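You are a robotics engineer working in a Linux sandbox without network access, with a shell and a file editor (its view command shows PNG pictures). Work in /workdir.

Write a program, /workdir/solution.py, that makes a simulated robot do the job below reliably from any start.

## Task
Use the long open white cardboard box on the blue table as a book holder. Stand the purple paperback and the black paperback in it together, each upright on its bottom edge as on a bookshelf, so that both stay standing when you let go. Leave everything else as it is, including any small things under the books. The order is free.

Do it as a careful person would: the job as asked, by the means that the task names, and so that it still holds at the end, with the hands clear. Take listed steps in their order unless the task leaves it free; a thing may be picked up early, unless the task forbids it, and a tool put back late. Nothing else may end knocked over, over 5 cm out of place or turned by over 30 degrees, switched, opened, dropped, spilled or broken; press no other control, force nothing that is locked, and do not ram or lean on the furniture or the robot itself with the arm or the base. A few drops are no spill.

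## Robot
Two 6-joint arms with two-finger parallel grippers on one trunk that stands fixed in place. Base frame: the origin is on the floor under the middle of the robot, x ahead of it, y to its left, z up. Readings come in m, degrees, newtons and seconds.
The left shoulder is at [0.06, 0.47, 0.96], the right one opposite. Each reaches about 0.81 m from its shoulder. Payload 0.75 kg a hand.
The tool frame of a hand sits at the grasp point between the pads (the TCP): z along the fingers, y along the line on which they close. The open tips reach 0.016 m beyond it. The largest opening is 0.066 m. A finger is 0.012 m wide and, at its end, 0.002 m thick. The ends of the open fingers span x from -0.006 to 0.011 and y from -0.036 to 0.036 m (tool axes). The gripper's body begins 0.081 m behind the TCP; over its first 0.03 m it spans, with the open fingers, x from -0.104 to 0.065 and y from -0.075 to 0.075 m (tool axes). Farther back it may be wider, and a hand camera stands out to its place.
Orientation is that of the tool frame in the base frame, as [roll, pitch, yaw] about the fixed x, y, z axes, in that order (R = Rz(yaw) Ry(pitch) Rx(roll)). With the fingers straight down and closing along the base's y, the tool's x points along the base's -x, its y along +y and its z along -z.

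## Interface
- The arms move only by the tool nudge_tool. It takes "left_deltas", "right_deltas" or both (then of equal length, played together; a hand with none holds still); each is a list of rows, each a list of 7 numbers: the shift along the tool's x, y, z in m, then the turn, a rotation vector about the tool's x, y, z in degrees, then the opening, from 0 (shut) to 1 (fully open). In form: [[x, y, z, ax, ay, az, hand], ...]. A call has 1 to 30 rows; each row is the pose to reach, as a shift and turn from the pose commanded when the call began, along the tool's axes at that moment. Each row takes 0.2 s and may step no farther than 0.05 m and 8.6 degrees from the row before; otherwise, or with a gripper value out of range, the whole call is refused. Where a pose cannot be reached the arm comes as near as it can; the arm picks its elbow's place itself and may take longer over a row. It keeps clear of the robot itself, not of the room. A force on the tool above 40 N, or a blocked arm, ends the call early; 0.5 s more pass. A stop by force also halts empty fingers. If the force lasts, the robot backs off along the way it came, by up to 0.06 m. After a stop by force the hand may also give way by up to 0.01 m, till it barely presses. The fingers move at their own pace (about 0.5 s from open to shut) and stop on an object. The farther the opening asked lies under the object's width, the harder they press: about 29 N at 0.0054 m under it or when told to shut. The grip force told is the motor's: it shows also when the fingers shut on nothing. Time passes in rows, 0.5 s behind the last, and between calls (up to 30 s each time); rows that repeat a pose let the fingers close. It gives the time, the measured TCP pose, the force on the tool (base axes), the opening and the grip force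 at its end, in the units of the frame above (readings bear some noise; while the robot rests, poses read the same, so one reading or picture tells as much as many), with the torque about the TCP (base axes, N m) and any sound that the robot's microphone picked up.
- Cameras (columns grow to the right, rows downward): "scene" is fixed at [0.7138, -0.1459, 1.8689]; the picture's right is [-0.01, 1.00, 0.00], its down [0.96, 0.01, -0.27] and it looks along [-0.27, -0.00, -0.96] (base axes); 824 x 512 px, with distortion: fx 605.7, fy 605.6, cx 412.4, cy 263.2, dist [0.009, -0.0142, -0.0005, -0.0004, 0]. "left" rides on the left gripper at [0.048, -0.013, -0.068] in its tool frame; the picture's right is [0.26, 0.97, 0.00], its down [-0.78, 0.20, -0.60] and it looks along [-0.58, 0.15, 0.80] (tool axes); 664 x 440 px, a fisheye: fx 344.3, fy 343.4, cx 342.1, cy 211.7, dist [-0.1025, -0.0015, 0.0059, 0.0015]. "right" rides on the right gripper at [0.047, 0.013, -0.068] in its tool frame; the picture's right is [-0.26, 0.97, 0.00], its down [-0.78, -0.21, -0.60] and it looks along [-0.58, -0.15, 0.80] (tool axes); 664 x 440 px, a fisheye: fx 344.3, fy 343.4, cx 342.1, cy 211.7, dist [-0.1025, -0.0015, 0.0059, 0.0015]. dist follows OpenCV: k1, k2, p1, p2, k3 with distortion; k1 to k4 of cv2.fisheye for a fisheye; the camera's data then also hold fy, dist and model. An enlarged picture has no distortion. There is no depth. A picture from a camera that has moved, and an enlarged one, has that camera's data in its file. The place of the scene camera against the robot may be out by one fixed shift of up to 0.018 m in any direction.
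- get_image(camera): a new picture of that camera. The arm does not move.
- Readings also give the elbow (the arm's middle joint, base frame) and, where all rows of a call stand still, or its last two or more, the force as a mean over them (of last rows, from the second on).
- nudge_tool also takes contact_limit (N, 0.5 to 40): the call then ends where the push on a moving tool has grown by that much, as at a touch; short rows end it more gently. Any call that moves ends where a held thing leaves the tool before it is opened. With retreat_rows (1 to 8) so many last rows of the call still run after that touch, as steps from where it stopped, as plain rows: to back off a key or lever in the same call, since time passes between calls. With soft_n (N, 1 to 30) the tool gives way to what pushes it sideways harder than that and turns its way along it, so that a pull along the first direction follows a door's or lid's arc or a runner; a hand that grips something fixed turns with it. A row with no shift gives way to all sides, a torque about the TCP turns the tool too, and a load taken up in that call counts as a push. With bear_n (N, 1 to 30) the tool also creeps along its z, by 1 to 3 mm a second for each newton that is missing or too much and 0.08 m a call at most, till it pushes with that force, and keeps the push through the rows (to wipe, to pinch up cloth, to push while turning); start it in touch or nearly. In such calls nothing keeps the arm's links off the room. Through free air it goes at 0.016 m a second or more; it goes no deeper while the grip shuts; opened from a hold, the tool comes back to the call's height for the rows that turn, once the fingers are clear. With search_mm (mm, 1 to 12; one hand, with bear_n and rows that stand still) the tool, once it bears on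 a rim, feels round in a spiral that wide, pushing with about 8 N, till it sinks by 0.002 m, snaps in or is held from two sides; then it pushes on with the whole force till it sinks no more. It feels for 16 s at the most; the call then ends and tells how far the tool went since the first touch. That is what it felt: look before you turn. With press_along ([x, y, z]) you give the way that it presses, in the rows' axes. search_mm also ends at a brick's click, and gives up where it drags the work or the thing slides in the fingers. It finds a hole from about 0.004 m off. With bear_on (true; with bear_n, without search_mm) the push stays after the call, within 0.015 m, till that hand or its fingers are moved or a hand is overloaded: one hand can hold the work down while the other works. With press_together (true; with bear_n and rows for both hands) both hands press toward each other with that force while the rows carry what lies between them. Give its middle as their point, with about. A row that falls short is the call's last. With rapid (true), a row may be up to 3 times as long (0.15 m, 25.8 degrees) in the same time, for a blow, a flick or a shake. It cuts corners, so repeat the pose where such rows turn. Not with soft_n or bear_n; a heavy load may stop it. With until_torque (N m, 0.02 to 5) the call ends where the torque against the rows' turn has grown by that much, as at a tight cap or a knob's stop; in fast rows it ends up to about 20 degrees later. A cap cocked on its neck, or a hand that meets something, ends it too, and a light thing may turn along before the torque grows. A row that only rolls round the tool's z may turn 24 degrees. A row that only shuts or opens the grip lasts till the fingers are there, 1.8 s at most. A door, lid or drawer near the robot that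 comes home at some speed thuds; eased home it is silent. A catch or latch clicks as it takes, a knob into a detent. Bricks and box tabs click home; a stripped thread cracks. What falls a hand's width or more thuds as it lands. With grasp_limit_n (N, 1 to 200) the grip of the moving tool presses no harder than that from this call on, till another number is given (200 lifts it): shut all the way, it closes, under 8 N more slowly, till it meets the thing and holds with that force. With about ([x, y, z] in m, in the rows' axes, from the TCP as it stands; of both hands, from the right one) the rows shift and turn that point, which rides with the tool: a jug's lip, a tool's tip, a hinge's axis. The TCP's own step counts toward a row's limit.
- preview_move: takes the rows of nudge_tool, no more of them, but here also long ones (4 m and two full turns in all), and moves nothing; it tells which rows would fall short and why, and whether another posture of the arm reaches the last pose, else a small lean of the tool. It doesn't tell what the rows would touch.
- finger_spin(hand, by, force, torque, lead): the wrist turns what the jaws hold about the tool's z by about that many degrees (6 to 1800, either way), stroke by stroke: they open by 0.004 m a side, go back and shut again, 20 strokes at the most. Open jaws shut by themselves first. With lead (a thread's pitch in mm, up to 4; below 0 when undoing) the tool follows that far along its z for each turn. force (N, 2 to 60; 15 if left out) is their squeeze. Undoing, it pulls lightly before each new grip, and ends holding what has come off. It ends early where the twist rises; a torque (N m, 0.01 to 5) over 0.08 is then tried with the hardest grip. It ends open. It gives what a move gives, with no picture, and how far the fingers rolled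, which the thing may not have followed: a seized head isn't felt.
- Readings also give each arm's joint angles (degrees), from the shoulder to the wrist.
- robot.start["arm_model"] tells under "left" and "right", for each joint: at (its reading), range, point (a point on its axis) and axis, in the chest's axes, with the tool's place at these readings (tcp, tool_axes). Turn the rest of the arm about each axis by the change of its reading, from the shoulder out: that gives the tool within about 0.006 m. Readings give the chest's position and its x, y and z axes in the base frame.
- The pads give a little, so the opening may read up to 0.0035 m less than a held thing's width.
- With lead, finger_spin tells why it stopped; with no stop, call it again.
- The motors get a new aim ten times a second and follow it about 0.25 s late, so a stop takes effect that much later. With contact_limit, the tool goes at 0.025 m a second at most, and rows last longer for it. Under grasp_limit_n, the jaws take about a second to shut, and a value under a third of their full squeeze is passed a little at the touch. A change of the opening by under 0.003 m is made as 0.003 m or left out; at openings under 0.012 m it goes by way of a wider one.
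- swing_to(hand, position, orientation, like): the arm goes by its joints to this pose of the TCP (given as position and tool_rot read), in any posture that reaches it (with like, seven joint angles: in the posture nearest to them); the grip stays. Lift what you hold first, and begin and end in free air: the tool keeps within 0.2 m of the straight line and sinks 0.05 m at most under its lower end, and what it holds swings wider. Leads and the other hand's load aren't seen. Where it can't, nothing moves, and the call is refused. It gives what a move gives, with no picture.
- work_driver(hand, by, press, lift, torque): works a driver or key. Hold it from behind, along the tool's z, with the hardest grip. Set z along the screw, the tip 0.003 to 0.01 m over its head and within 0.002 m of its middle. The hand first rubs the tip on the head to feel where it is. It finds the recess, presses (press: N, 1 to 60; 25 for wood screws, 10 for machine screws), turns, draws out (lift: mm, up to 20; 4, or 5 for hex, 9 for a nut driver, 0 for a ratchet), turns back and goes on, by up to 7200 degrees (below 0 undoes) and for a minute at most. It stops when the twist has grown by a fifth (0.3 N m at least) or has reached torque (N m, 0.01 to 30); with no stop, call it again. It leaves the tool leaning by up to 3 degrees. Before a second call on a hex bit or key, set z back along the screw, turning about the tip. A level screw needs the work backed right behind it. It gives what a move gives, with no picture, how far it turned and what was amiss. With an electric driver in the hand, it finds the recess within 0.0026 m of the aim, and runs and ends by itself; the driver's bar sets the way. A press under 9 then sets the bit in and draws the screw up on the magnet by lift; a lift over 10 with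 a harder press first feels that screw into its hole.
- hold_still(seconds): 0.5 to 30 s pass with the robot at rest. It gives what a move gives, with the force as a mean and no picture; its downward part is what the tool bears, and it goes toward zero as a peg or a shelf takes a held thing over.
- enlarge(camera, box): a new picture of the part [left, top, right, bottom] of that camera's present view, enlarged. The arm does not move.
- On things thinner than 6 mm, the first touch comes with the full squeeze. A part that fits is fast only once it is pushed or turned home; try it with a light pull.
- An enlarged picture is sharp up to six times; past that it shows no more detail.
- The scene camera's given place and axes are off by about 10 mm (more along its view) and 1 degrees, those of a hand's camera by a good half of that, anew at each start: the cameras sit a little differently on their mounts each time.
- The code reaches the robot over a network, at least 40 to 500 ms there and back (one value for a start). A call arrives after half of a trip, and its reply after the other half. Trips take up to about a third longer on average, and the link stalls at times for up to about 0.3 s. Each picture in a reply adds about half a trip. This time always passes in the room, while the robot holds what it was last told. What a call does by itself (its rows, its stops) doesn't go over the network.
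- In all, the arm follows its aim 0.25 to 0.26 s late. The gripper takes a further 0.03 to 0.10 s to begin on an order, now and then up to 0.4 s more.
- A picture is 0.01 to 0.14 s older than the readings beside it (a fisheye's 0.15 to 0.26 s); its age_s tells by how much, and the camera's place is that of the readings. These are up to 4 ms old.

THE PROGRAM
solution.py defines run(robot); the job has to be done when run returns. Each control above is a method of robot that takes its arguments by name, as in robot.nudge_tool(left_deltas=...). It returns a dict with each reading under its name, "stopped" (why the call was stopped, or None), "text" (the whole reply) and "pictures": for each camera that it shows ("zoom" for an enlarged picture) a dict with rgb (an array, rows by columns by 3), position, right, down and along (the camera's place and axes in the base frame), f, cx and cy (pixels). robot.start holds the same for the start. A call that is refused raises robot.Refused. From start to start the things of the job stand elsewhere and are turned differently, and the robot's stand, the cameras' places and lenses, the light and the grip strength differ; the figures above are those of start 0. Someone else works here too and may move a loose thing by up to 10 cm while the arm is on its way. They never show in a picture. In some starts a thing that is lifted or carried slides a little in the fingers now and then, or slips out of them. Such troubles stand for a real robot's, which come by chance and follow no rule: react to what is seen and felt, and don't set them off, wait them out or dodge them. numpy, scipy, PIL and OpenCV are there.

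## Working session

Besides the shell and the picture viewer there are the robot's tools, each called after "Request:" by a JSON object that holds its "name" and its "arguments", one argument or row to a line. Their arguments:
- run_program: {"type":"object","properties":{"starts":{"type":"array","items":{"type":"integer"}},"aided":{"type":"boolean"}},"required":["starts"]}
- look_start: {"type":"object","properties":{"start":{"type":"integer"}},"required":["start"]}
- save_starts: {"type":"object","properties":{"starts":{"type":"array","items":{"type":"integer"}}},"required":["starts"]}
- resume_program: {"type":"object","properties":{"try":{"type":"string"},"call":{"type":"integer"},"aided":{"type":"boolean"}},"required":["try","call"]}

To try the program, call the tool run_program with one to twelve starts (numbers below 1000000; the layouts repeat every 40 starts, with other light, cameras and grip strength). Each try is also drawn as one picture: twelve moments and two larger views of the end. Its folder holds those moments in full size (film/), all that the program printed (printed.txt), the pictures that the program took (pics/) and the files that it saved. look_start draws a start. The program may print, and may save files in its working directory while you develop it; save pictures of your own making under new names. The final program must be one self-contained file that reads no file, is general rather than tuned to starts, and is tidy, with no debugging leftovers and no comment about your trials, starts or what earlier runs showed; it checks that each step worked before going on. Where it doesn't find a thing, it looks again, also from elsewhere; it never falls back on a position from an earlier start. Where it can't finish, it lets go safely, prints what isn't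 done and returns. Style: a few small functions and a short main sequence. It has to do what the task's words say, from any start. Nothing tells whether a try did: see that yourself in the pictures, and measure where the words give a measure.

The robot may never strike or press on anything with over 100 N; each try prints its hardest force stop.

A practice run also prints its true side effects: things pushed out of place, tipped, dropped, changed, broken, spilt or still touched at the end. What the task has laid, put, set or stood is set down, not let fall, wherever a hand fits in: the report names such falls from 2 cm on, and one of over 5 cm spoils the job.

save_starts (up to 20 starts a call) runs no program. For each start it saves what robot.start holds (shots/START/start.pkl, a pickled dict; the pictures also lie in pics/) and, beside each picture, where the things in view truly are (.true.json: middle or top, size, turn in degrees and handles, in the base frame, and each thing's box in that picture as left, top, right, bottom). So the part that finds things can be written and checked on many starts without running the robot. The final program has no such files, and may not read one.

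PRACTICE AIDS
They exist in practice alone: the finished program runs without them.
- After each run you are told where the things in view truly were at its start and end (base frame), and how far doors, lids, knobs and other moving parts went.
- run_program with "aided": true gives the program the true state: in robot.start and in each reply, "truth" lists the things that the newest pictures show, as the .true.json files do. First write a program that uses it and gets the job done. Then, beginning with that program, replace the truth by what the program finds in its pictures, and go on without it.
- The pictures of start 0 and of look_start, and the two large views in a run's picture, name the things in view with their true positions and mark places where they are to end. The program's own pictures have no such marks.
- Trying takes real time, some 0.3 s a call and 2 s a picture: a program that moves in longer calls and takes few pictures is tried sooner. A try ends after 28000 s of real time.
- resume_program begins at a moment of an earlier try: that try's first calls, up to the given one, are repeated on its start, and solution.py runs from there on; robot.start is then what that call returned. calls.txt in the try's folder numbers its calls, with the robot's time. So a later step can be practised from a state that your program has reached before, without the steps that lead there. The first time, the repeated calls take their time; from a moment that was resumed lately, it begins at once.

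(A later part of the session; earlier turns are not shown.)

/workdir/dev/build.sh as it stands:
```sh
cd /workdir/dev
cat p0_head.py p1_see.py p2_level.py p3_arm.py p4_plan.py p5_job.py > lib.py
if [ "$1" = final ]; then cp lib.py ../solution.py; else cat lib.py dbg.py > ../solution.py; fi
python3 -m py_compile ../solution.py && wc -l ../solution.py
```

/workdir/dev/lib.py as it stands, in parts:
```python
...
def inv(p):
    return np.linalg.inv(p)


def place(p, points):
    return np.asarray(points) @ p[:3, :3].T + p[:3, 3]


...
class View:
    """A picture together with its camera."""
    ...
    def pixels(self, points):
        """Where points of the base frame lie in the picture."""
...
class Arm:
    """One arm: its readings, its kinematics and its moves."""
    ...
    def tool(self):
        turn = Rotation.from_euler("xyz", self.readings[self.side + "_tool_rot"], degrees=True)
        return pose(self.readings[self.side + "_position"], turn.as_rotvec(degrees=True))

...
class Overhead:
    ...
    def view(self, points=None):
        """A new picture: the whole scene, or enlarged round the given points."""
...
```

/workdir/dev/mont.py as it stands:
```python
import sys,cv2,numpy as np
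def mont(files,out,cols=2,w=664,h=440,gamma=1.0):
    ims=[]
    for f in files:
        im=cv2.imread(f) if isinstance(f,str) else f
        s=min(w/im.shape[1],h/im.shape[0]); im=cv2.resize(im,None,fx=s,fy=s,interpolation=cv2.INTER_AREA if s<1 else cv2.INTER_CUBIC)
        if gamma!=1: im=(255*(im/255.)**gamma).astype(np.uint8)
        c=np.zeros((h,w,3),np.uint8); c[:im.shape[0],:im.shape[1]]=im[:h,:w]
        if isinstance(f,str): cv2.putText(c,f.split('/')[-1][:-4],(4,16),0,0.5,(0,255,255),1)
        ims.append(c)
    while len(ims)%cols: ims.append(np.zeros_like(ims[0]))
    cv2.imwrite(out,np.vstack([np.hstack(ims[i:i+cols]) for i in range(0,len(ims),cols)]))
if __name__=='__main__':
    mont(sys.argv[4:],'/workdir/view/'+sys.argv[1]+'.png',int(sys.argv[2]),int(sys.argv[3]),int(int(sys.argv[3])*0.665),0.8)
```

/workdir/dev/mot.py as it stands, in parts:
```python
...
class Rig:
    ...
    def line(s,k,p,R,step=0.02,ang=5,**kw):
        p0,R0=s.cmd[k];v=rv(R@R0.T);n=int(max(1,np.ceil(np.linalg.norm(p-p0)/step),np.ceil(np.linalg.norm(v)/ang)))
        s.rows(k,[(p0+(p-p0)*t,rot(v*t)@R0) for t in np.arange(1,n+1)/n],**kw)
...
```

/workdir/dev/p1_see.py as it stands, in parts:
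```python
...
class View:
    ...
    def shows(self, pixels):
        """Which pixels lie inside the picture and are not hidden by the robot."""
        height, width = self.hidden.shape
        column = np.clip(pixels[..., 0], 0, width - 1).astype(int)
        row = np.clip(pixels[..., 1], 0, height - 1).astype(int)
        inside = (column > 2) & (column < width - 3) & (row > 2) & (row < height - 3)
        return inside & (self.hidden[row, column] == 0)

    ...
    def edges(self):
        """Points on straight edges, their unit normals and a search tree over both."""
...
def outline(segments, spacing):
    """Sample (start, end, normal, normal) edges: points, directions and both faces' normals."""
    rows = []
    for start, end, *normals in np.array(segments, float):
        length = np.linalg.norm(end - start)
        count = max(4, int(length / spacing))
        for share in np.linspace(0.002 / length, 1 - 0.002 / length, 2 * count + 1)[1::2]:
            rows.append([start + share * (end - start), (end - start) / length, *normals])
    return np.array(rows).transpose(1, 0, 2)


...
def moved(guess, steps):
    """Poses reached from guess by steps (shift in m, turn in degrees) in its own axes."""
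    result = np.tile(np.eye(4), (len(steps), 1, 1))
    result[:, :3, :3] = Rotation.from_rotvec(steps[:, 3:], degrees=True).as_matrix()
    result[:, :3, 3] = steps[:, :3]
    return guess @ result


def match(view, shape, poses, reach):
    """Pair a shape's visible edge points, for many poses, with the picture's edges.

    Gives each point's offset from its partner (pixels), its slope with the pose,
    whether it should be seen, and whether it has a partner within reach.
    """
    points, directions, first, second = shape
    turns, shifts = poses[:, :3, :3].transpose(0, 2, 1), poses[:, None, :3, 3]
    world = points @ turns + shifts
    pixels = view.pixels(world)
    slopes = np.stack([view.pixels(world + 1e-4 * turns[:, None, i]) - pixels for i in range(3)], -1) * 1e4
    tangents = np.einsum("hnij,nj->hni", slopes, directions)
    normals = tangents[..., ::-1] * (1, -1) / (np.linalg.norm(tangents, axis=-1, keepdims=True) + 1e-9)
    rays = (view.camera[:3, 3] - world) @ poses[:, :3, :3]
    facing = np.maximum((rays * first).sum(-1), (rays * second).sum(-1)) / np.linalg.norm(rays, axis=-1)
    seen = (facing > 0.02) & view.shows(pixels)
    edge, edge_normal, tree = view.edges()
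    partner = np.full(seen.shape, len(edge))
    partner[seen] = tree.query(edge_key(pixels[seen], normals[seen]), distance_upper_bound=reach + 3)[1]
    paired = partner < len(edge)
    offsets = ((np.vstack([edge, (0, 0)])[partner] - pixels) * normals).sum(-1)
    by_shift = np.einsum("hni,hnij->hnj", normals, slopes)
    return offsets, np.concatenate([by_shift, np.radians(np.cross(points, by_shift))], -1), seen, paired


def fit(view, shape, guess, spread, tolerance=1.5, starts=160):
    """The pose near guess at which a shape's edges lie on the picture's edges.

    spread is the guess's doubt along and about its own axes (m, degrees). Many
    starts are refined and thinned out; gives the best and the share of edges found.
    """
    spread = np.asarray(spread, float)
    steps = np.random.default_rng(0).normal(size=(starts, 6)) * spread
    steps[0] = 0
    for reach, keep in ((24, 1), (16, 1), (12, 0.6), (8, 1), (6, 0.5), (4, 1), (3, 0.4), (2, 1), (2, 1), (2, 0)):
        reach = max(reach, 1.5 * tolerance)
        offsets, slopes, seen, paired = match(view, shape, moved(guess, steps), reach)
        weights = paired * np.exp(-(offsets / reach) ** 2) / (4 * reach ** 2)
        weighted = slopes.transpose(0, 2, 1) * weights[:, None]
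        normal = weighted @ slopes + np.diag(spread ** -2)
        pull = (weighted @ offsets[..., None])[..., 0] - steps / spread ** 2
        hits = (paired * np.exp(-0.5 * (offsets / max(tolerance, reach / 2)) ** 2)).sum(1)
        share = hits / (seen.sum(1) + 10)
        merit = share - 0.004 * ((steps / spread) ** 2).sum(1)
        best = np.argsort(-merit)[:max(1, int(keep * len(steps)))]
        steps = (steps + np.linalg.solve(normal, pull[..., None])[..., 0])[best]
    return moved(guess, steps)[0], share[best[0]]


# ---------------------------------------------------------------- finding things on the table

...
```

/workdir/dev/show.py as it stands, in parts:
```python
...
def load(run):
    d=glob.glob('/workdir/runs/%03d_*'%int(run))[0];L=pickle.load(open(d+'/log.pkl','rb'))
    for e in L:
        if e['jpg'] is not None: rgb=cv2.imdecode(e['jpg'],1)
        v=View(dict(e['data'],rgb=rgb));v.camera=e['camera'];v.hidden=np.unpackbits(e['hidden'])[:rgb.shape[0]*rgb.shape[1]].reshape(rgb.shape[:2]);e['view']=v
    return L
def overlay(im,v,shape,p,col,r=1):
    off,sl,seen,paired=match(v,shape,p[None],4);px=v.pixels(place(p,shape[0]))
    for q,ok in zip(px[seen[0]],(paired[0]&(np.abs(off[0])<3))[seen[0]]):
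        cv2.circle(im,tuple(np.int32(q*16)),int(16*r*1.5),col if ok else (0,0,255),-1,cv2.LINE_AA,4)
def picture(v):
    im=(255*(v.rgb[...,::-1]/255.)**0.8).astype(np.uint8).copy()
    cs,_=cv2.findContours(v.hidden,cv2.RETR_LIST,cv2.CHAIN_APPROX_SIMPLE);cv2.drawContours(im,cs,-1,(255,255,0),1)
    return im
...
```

View /workdir/view/a.png

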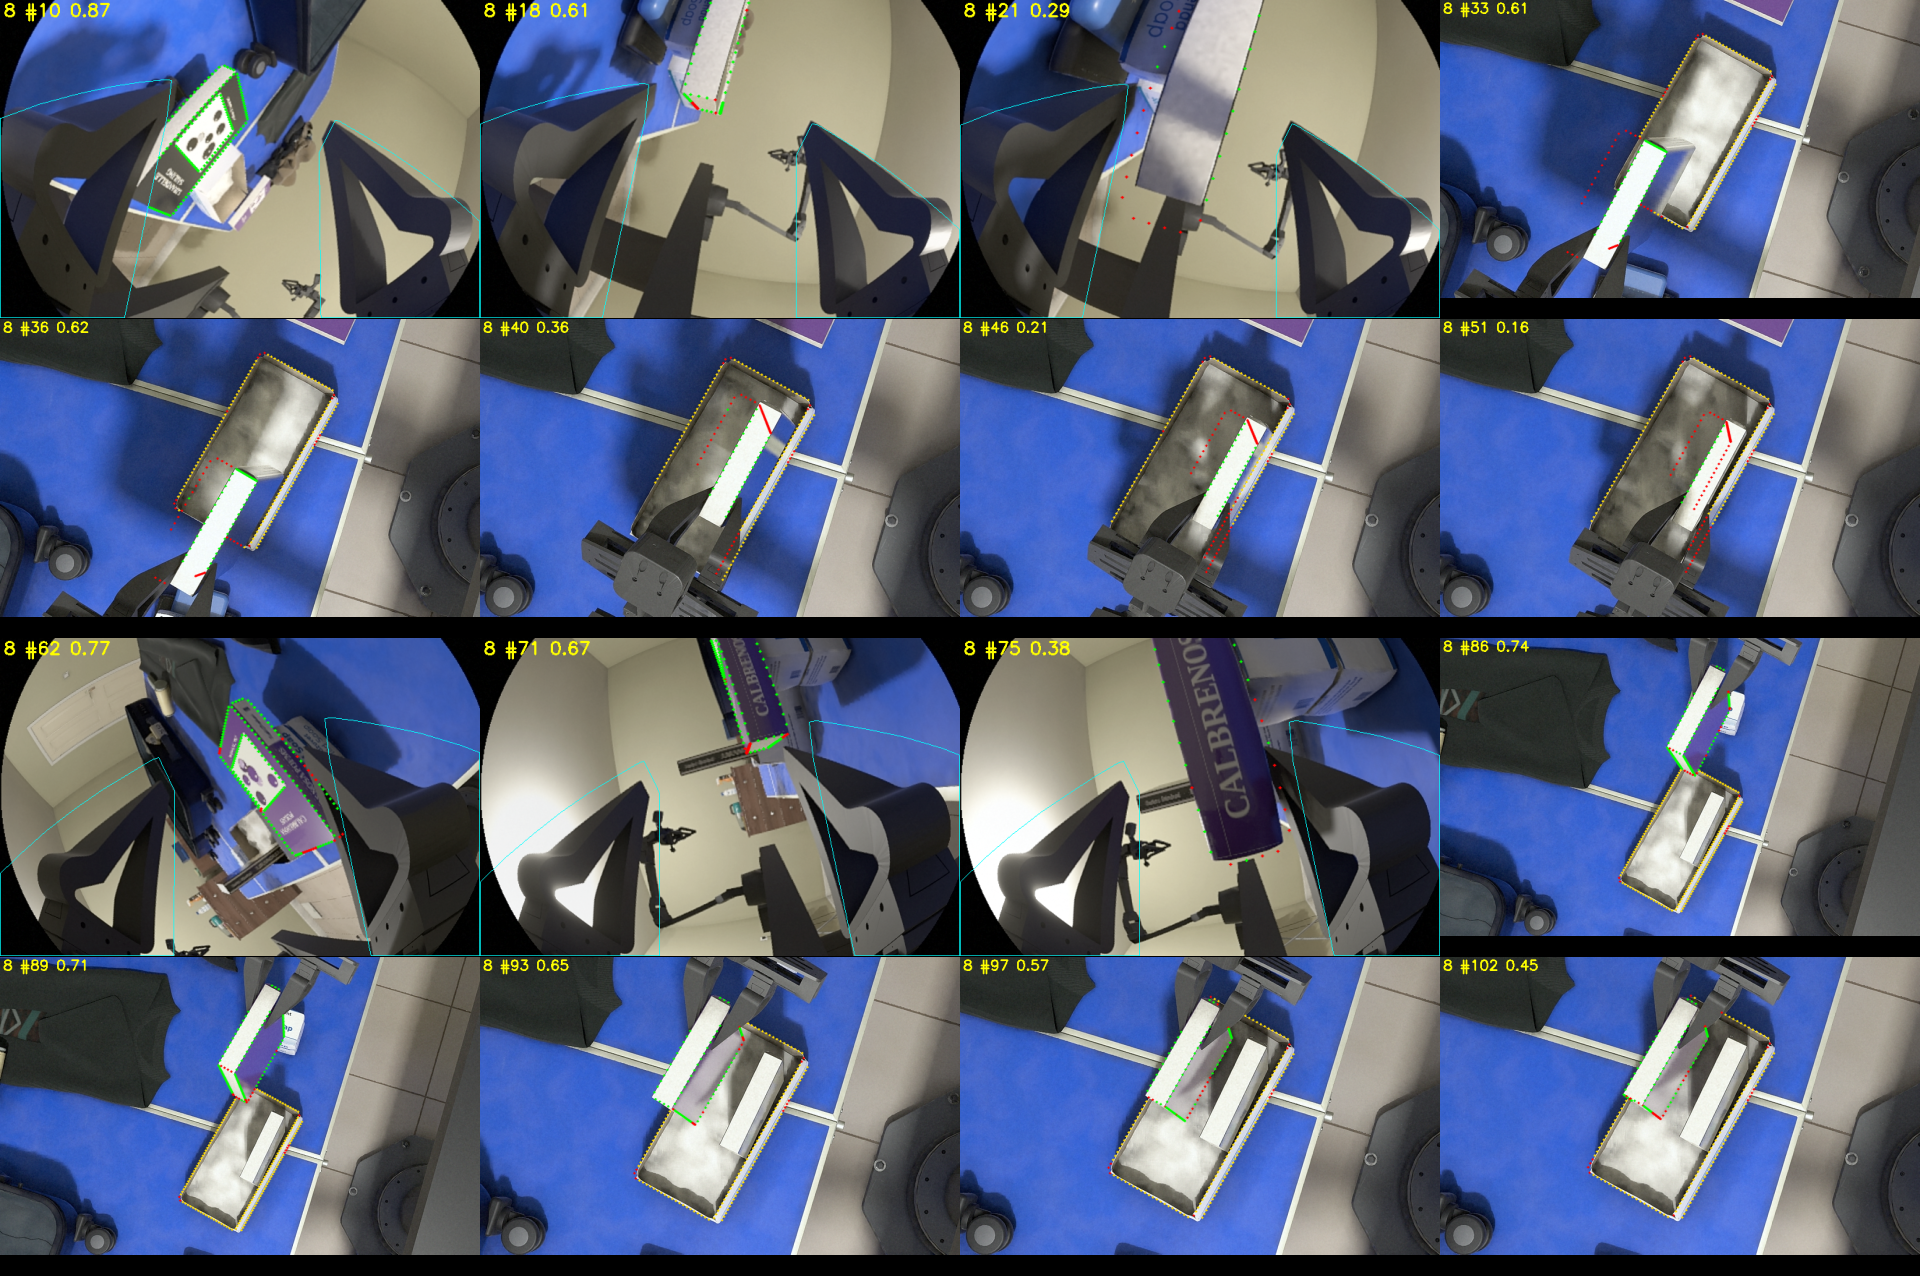

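```bash
cd /workdir/dev; cat > t_fing.py <<'E'
from lib import *
import pickle
st=0.0002
X,Z=np.meshgrid(np.arange(-0.04,0.04,st),np.arange(0.025,-0.075,-st))
rows=[]
for side in('left','right'):
    acc={1:[],-1:[]}
    for s in range(40):
        d=pickle.load(open(f'../shots/{s}/start.pkl','rb'));a=Arm(None,side,d);v=View(d['pictures'][side])
        if s<3: print((inv(a.tool)@v.camera).round(4)[:3,3])
        for sg in acc:
            px=v.pixels(place(a.tool,np.dstack([X,0*X+sg*0.033,Z]))).astype(np.float32)
            acc[sg].append(cv2.remap(v.rgb,px,None,cv2.INTER_LINEAR))
    sg=1 if side=='left' else -1
    rows.append(np.hstack([np.median(acc[sg],0),np.median(acc[-sg],0),acc[sg][0],acc[sg][1],acc[-sg][1]]))
im=(255*(np.vstack(rows)[...,::-1]/255.)**0.6).astype(np.uint8).copy()
for r in(0,500):
  for c in range(5):
    for x in range(0,400,50): cv2.line(im,(c*400+x,r),(c*400+x,r+500),(0,255,255) if x==200 else(0,120,0),1)
    for z in range(25,500,50): cv2.line(im,(c*400,r+z),(c*400+400,r+z),(0,255,255) if z==125 else(0,120,0),1)
cv2.imwrite('../view/a.png',im)
E
python3 t_fing.py
```

```text
[ 0.0478 -0.0123 -0.068 ]
[ 0.0478 -0.0128 -0.0681]
[ 0.0475 -0.013  -0.0684]
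[ 0.0479  0.0129 -0.0682]
[ 0.0481  0.0134 -0.0683]
[ 0.0472  0.012  -0.0684]
```

View /workdir/view/a.png

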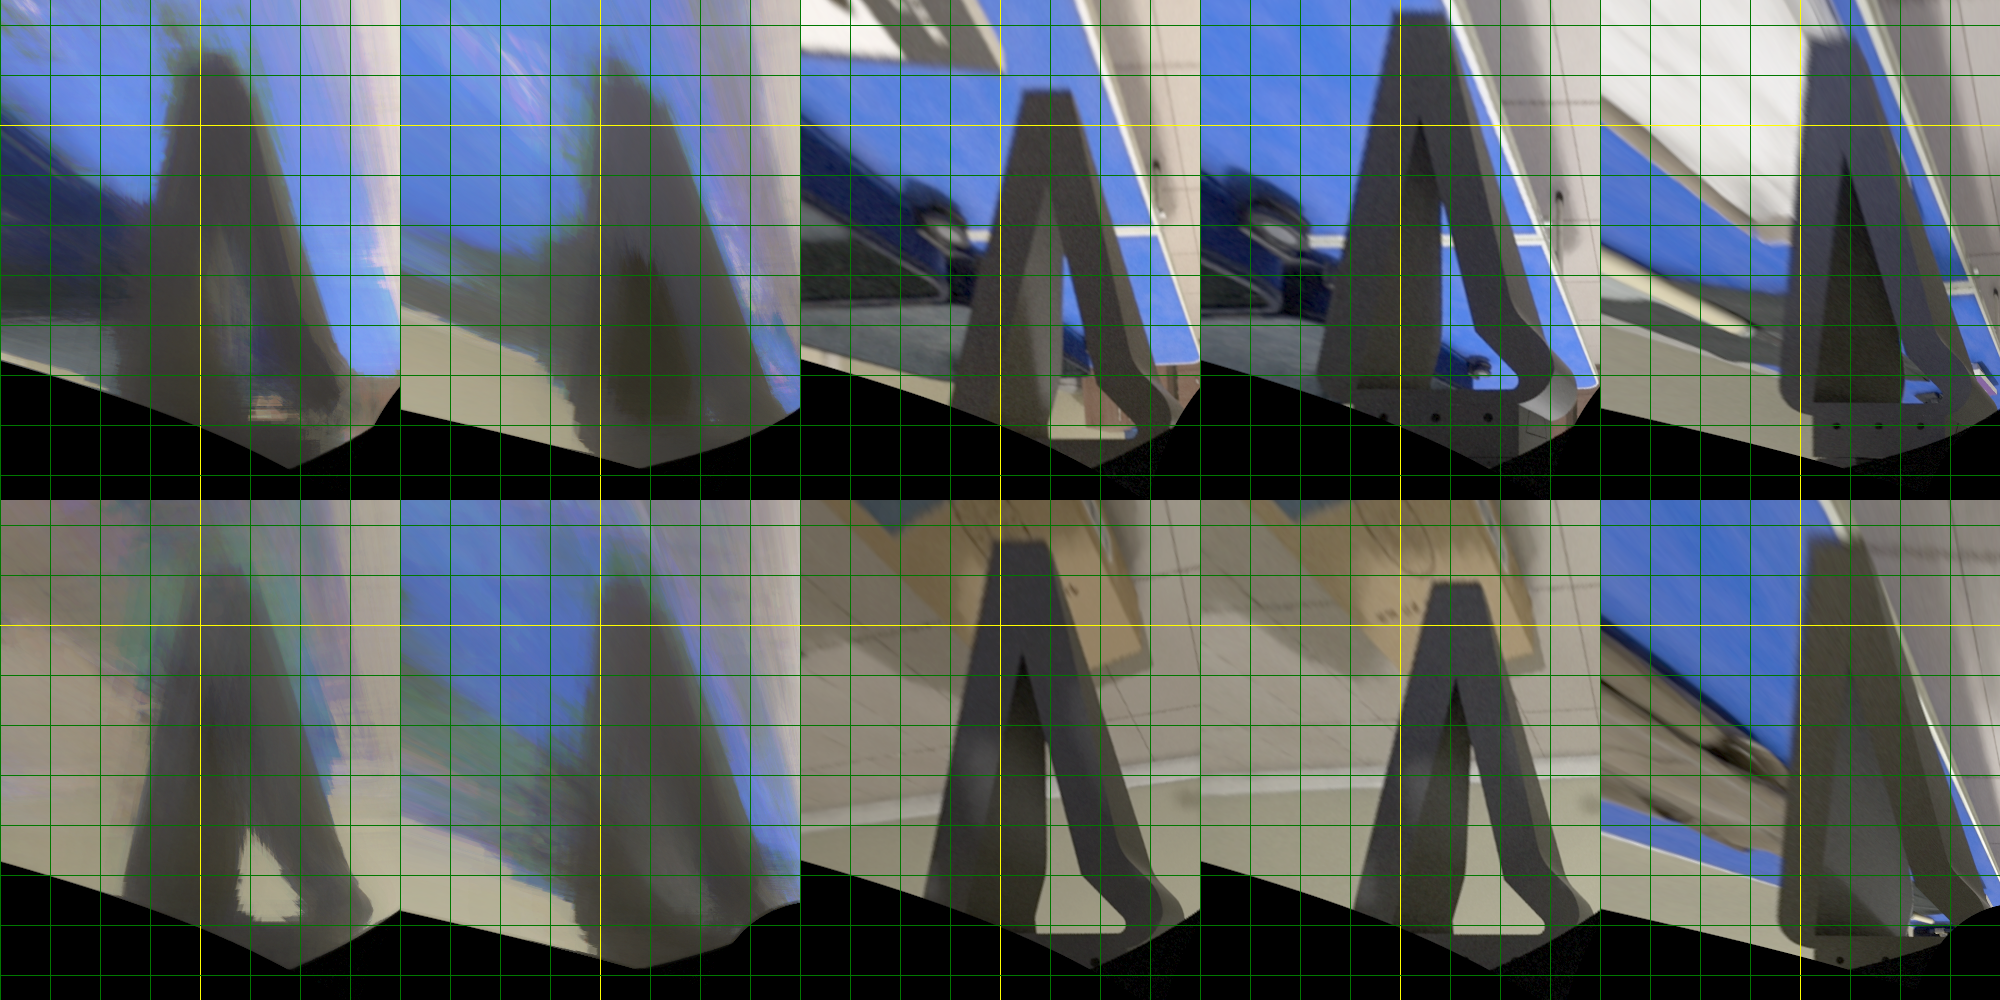

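```bash
cd /workdir/dev; python3 - <<'E'
s=open('p1_see.py').read()
old=s[s.index('def fit('):s.index('# ---------------------------------------------------------------- finding things')]
new='''def fit(view, shape, guess, spread, tolerance=1.5, starts=160):
    """The pose near guess at which a shape's edges lie on the picture's edges.

    spread is the guess's doubt along and about its own axes (m, degrees). Many
    starts are refined and thinned out; gives the best and the share of edges found.
    """
    spread = np.asarray(spread, float)
    steps = np.random.default_rng(0).normal(size=(starts, 6)) * spread
    steps[0] = 0
    for reach, keep in ((24, 1), (16, 1), (12, 0.6), (8, 1), (6, 0.5), (4, 1), (3, 0.4), (2, 1), (2, 1), (2, 0)):
        reach = max(reach, 1.5 * tolerance)
        offsets, slopes, lengths, paired = match(view, shape, moved(guess, steps), reach)
        weights = lengths * paired * np.exp(-(offsets / reach) ** 2) / (12 * reach ** 2)
        weighted = slopes.transpose(0, 2, 1) * weights[:, None]
        normal = weighted @ slopes + np.diag(spread ** -2)
        pull = (weighted @ offsets[..., None])[..., 0] - steps / spread ** 2
        hits = (lengths * paired * np.exp(-0.5 * (offsets / max(tolerance, reach / 2)) ** 2)).sum(1)
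        share = hits / (lengths.sum(1) + 40)
        merit = share - 0.004 * ((steps / spread) ** 2).sum(1)
        best = np.argsort(-merit)[:max(1, int(keep * len(steps)))]
        steps = (steps + np.linalg.solve(normal, pull[..., None])[..., 0])[best]
    return moved(guess, steps)[0], share[best[0]]


'''
s=s.replace(old,new)
s=s.replace('''    Gives each point's offset from its partner (pixels), its slope with the pose,
    whether it should be seen, and whether it has a partner within reach.''','''    Gives each point's offset from its partner (pixels), its slope with the pose, the
    visible length of edge that it stands for, and whether it has a partner within reach.''')
s=s.replace('''    normals = tangents[..., ::-1] * (1, -1) / (np.linalg.norm(tangents, axis=-1, keepdims=True) + 1e-9)
''','''    lengths = np.linalg.norm(tangents, axis=-1)
    normals = tangents[..., ::-1] * (1, -1) / (lengths[..., None] + 1e-9)
''')
s=s.replace("    seen = (facing > 0.02) & view.shows(pixels)","    seen = (facing > np.where((first == second).all(-1), 0.3, 0.02)) & view.shows(pixels)")
s=s.replace("    return offsets, np.concatenate([by_shift, np.radians(np.cross(points, by_shift))], -1), seen, paired","    return offsets, np.concatenate([by_shift, np.radians(np.cross(points, by_shift))], -1), seen * lengths, paired")
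s=s.replace('''points, directions and both faces' normals."""''','''points, steps and both faces' normals."""''')
s=s.replace("(end - start) / length, *normals])","(end - start) / count, *normals])")
s=s.replace("points, directions, first, second = shape","points, strides, first, second = shape").replace('slopes, directions)','slopes, strides)')
open('p1_see.py','w').write(s)
s=open('show.py').read()
s=s.replace("off,sl,seen,paired=match(v,shape,p[None],4);","off,sl,seen,paired=match(v,shape,p[None],4);seen=seen>0;")
open('show.py','w').write(s)
E
sh build.sh
cat > t_fing2.py <<'E'
from lib import *
from show import overlay,picture
from mont import mont
import pickle
np.set_printoptions(suppress=True,linewidth=200,precision=4)
# far finger y>0 (left hand), near finger y<0
S=np.array([[[-0.002,0.033,0.013],[0.008,0.033,0.013]],[[-0.002,0.033,0.013],[-0.021,0.040,-0.040]],[[0.008,0.035,0.013],[0.023,0.050,-0.035]],[[0.006,0.038,-0.02],[0.013,0.041,-0.045]],
 [[-0.002,-0.033,0.013],[0.008,-0.033,0.013]],[[-0.002,-0.033,0.013],[-0.021,-0.040,-0.040]],[[0.008,-0.035,0.013],[0.017,-0.045,-0.025]]])
V=[]
for side in('left','right'):
    for s in range(40):
        d=pickle.load(open(f'../shots/{s}/start.pkl','rb'));a=Arm(None,side,d);v=View(d['pictures'][side]);v.edges();V.append((a,v))
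def shape(S,sign): return outline([(a*(1,sign,1),b*(1,sign,1),(1,0,0),(0,0,-1)) for a,b in S],0.002)
for it in range(6):
    P=[];sh=[];rows=[[] for _ in S]
    for a,v in V:
        shp=shape(S,a.sign);p,share=fit(v,shp,a.tool,(0.004,0.004,0.004,0.4,0.4,0.4),3 if it<3 else 2,80);P.append(inv(a.tool)@p);sh.append(share)
        for k in range(len(S)):
            one=shape(S[k:k+1],a.sign);off,sl,L,pa=match(v,one,p[None],max(3,12-2*it));ok=pa[0]&(L[0]>0);t=np.linspace(0,1,one.shape[1])[ok,None]
            J=sl[0][ok,:3]*(1,a.sign,1);rows[k].append(np.column_stack([J*(1-t),J*t,off[0][ok]]))
    for k in range(len(S)):
        R=np.vstack(rows[k]);J,r=R[:,:6],R[:,6];w=1/(1+(r/max(1.5,6-it))**2);S[k]+=np.linalg.solve((J.T*w)@J+np.eye(6)*3e7,(J.T*w)@r).reshape(2,3)
    P=np.array(P);good=np.array(sh)>np.percentile(sh,20);T=P[:,:3,3]*np.array([(1,a.sign,1) for a,v in V]);m=T[good].mean(0);S+=m
    print(it,np.percentile(sh,[0,10,50,90]).round(2),m*1000,T[good].std(0)*1000)
print(repr(S.round(4)))
print(np.column_stack([T*1000,sh]).round(1)[:40].T)
ims=[]
for i in list(np.argsort(sh)[:6])+[0,41]:
    a,v=V[i];im=picture(v);overlay(im,v,shape(S-m,a.sign),a.tool@P[i],(0,255,0));ims.append(im)
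mont(ims,'../view/a.png',4,480,320)
E
python3 t_fing2.py
```

```text
780 ../solution.py
0 [0.42 0.49 0.57 0.62] [-0.4166 -1.5554 -0.4726] [4.1134 3.0582 3.7924]
1 [0.53 0.67 0.73 0.79] [ 0.6057 -0.3511 -1.2009] [4.0642 3.1284 4.8204]
2 [0.56 0.7  0.77 0.83] [ 0.7437 -0.3961 -0.8609] [3.7843 3.1698 4.8422]
3 [0.47 0.64 0.75 0.81] [ 0.3685 -0.0757 -0.6413] [3.6506 2.9453 4.8662]
4 [0.45 0.65 0.76 0.81] [-0.0229 -0.1441 -0.2746] [3.6317 2.9504 4.9038]
5 [0.44 0.66 0.76 0.81] [ 0.0664 -0.0373 -0.0764] [3.548  2.9362 4.8333]
array([[[-0.0007,  0.0299,  0.0099],
        [ 0.0093,  0.03  ,  0.01  ]],

       [[ 0.001 ,  0.0304,  0.0089],
        [-0.0183,  0.0359, -0.0442]],

       [[ 0.0109,  0.0325,  0.0099],
        [ 0.0213,  0.0511, -0.0382]],

       [[ 0.0081,  0.0344, -0.0235],
        [ 0.0131,  0.0366, -0.0491]],

       [[-0.0007, -0.0351,  0.0094],
        [ 0.0093, -0.0352,  0.0095]],

       [[ 0.0017, -0.0354,  0.0086],
        [-0.0181, -0.0408, -0.0443]],

       [[ 0.0102, -0.0364,  0.0092],
        [ 0.018 , -0.0511, -0.0276]]])
[[ 4.2  1.3 -8.1 -3.1  0.5  0.4  2.   2.  -3.  -0.8 -4.8  2.7 -2.3  0.1 -1.3 -1.1  3.8  5.7 -2.7 -1.7 -8.2 -1.5  1.7  0.9 -1.9  3.1  4.4 -3.7 -3.8 -9.8 -9.5  4.4 -0.5 -0.8 -1.1  5.1  5.4  2.7 -3.7
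  -1.2]
 [ 1.3 -1.2  0.8  0.2  1.5 -3.8 -0.5 -2.4  2.2 -4.1  1.1 -0.7 -3.2 -3.6 -6.1 -0.6 -1.6 -2.   1.6 -2.7  2.5 -2.4 -1.8  2.7  0.6 -0.5  4.4 -2.4  0.2 -0.4 -1.7 -1.2 -0.2  6.7  3.3 -1.3 -3.   1.7  1.2
  -1.4]
 [-5.5  4.4  1.6 -2.   5.4 -0.1 -6.  -8.7  1.1  0.7  7.6 -5.6  0.4 -7.6 -4.   8.1 -3.7 -4.7  2.6 -8.6 10.5  5.1 -4.  -1.2 -4.4 -1.9  0.2  2.5 -2.1  7.5  8.6  4.9  1.3  9.5 -1.2 -6.3 -2.5 -6.3  4.7
  -3.9]
 [ 0.7  0.8  0.8  0.7  0.8  0.6  0.8  0.7  0.8  0.8  0.8  0.7  0.8  0.7  0.8  0.7  0.7  0.8  0.8  0.8  0.7  0.8  0.7  0.8  0.8  0.7  0.7  0.7  0.7  0.7  0.7  0.8  0.8  0.7  0.8  0.8  0.8  0.8  0.7
   0.8]]
```

View /workdir/view/a.png

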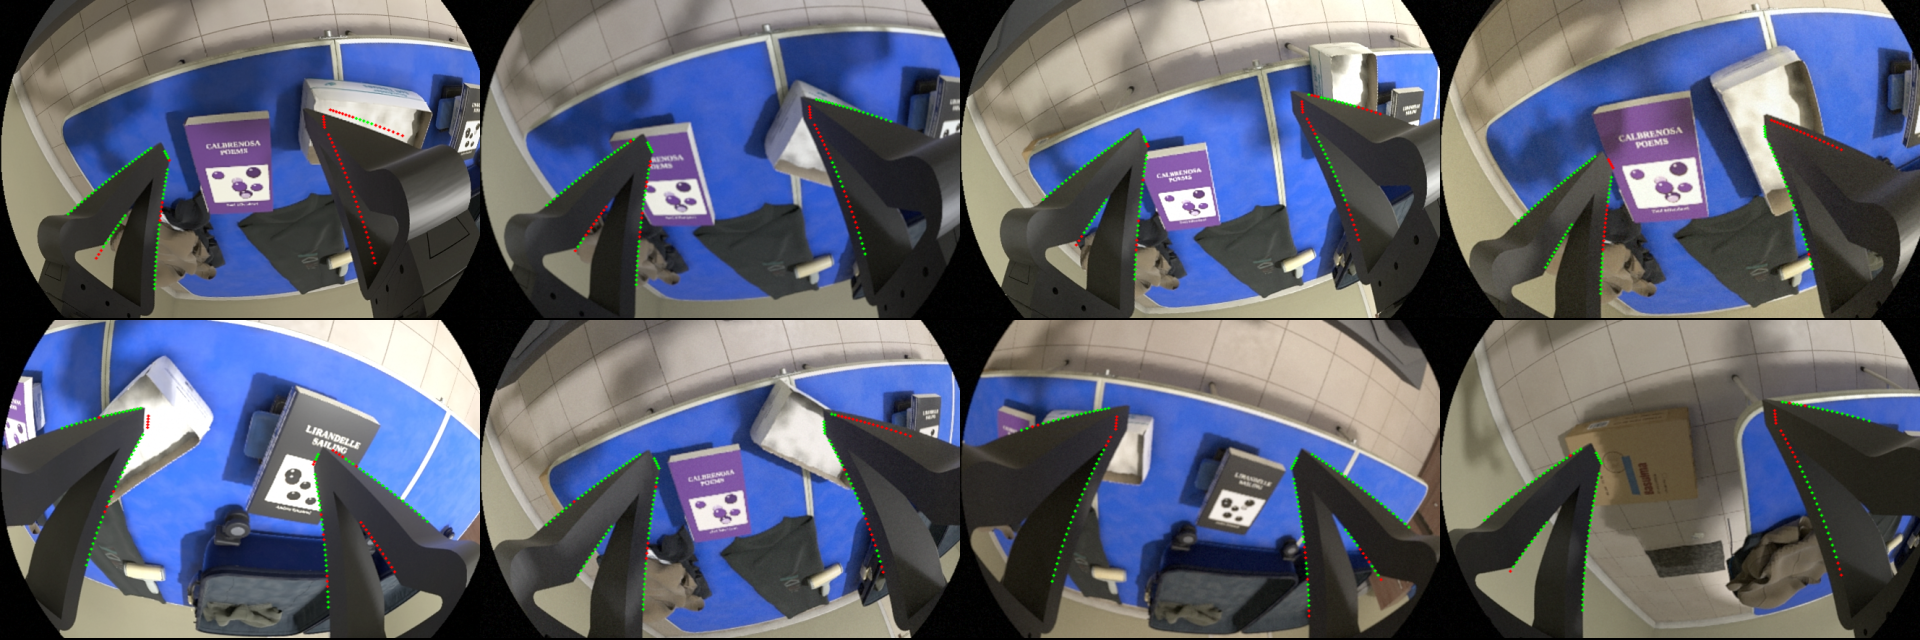

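```bash
cd /workdir/dev; cat > t_fing2.py <<'E'
from lib import *
from show import overlay,picture
from mont import mont
import pickle
np.set_printoptions(suppress=True,linewidth=200,precision=4)
S=np.array([[[-0.0045,0.0345,0.016],[0.0075,0.0345,0.016]],[[-0.0045,0.0345,0.016],[-0.0255,0.042,-0.045]],[[0.0075,0.0365,0.016],[0.018,0.050,-0.025]],[[0.004,0.039,-0.018],[0.011,0.042,-0.044]]])
V=[]
for side in('left','right'):
    for s in range(40):
        d=pickle.load(open(f'../shots/{s}/start.pkl','rb'));a=Arm(None,side,d);v=View(d['pictures'][side]);v.edges();V.append((a,v))
def shape(S,signs=(1,-1)): return outline([(a*(1,sign,1),b*(1,sign,1),(1,0,0),(0,0,-1)) for a,b in S for sign in signs],0.002)
for it in range(7):
    P=[];sh=[];rows=[[] for _ in S];shp=shape(S)
    for a,v in V:
        p,share=fit(v,shp,a.tool,(0.004,0.004,0.005,0.3,0.3,0.3),4 if it<3 else 2,120);P.append(inv(a.tool)@p);sh.append(share)
        for k in range(len(S)):
          for sg in(1,-1):
            one=shape(S[k:k+1],(sg,));off,sl,L,pa=match(v,one,p[None],max(3,12-2*it));ok=pa[0]&(L[0]>0);t=np.linspace(0,1,one.shape[1])[ok,None]
            J=sl[0][ok,:3]*(1,sg,1);rows[k].append(np.column_stack([J*(1-t),J*t,off[0][ok]]))
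    for k in range(len(S)):
        R=np.vstack(rows[k]);J,r=R[:,:6],R[:,6];w=1/(1+(r/max(1.5,6-it))**2);S[k]+=np.linalg.solve((J.T*w)@J+np.eye(6)*1e7,(J.T*w)@r).reshape(2,3)
    P=np.array(P);good=np.array(sh)>np.percentile(sh,10);T=P[:,:3,3]*np.array([(1,a.sign,1) for a,v in V]);m=T[good].mean(0)
    print(it,np.percentile(sh,[0,10,50,90]).round(2),m*1000,T[good].std(0)*1000)
print(repr(S.round(4)))
ims=[]
for i in list(np.argsort(sh)[:6])+[0,41]:
    a,v=V[i];im=picture(v);overlay(im,v,shp,a.tool@P[i],(0,255,0));ims.append(im)
mont(ims,'../view/a.png',4,480,320)
E
python3 t_fing2.py
```

```text
0 [0.61 0.69 0.74 0.8 ] [-1.3038  0.3997  1.8127] [4.1373 3.4965 4.6992]
1 [0.68 0.81 0.86 0.92] [-1.3973  0.3571  1.9717] [4.1797 3.368  4.919 ]
2 [0.72 0.82 0.88 0.92] [-1.3458  0.3724  1.809 ] [4.1293 3.3682 4.9551]
3 [0.61 0.73 0.8  0.88] [-1.507   0.5133  1.8271] [4.3088 3.3254 5.2012]
4 [0.6  0.73 0.8  0.88] [-1.6192  0.4788  1.7573] [4.4731 3.3282 5.1877]
5 [0.58 0.72 0.8  0.89] [-1.5564  0.521   1.7417] [4.4381 3.2901 5.2432]
6 [0.58 0.73 0.8  0.89] [-1.5469  0.5118  1.701 ] [4.4367 3.2879 5.2404]
array([[[-0.0045,  0.0347,  0.0181],
        [ 0.0075,  0.0349,  0.0184]],

       [[-0.0036,  0.035 ,  0.0158],
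        [-0.0253,  0.0408, -0.0452]],

       [[ 0.0079,  0.0375,  0.0165],
        [ 0.016 ,  0.055 , -0.0236]],

       [[ 0.0047,  0.0383, -0.0179],
        [ 0.0095,  0.0413, -0.0445]]])
```

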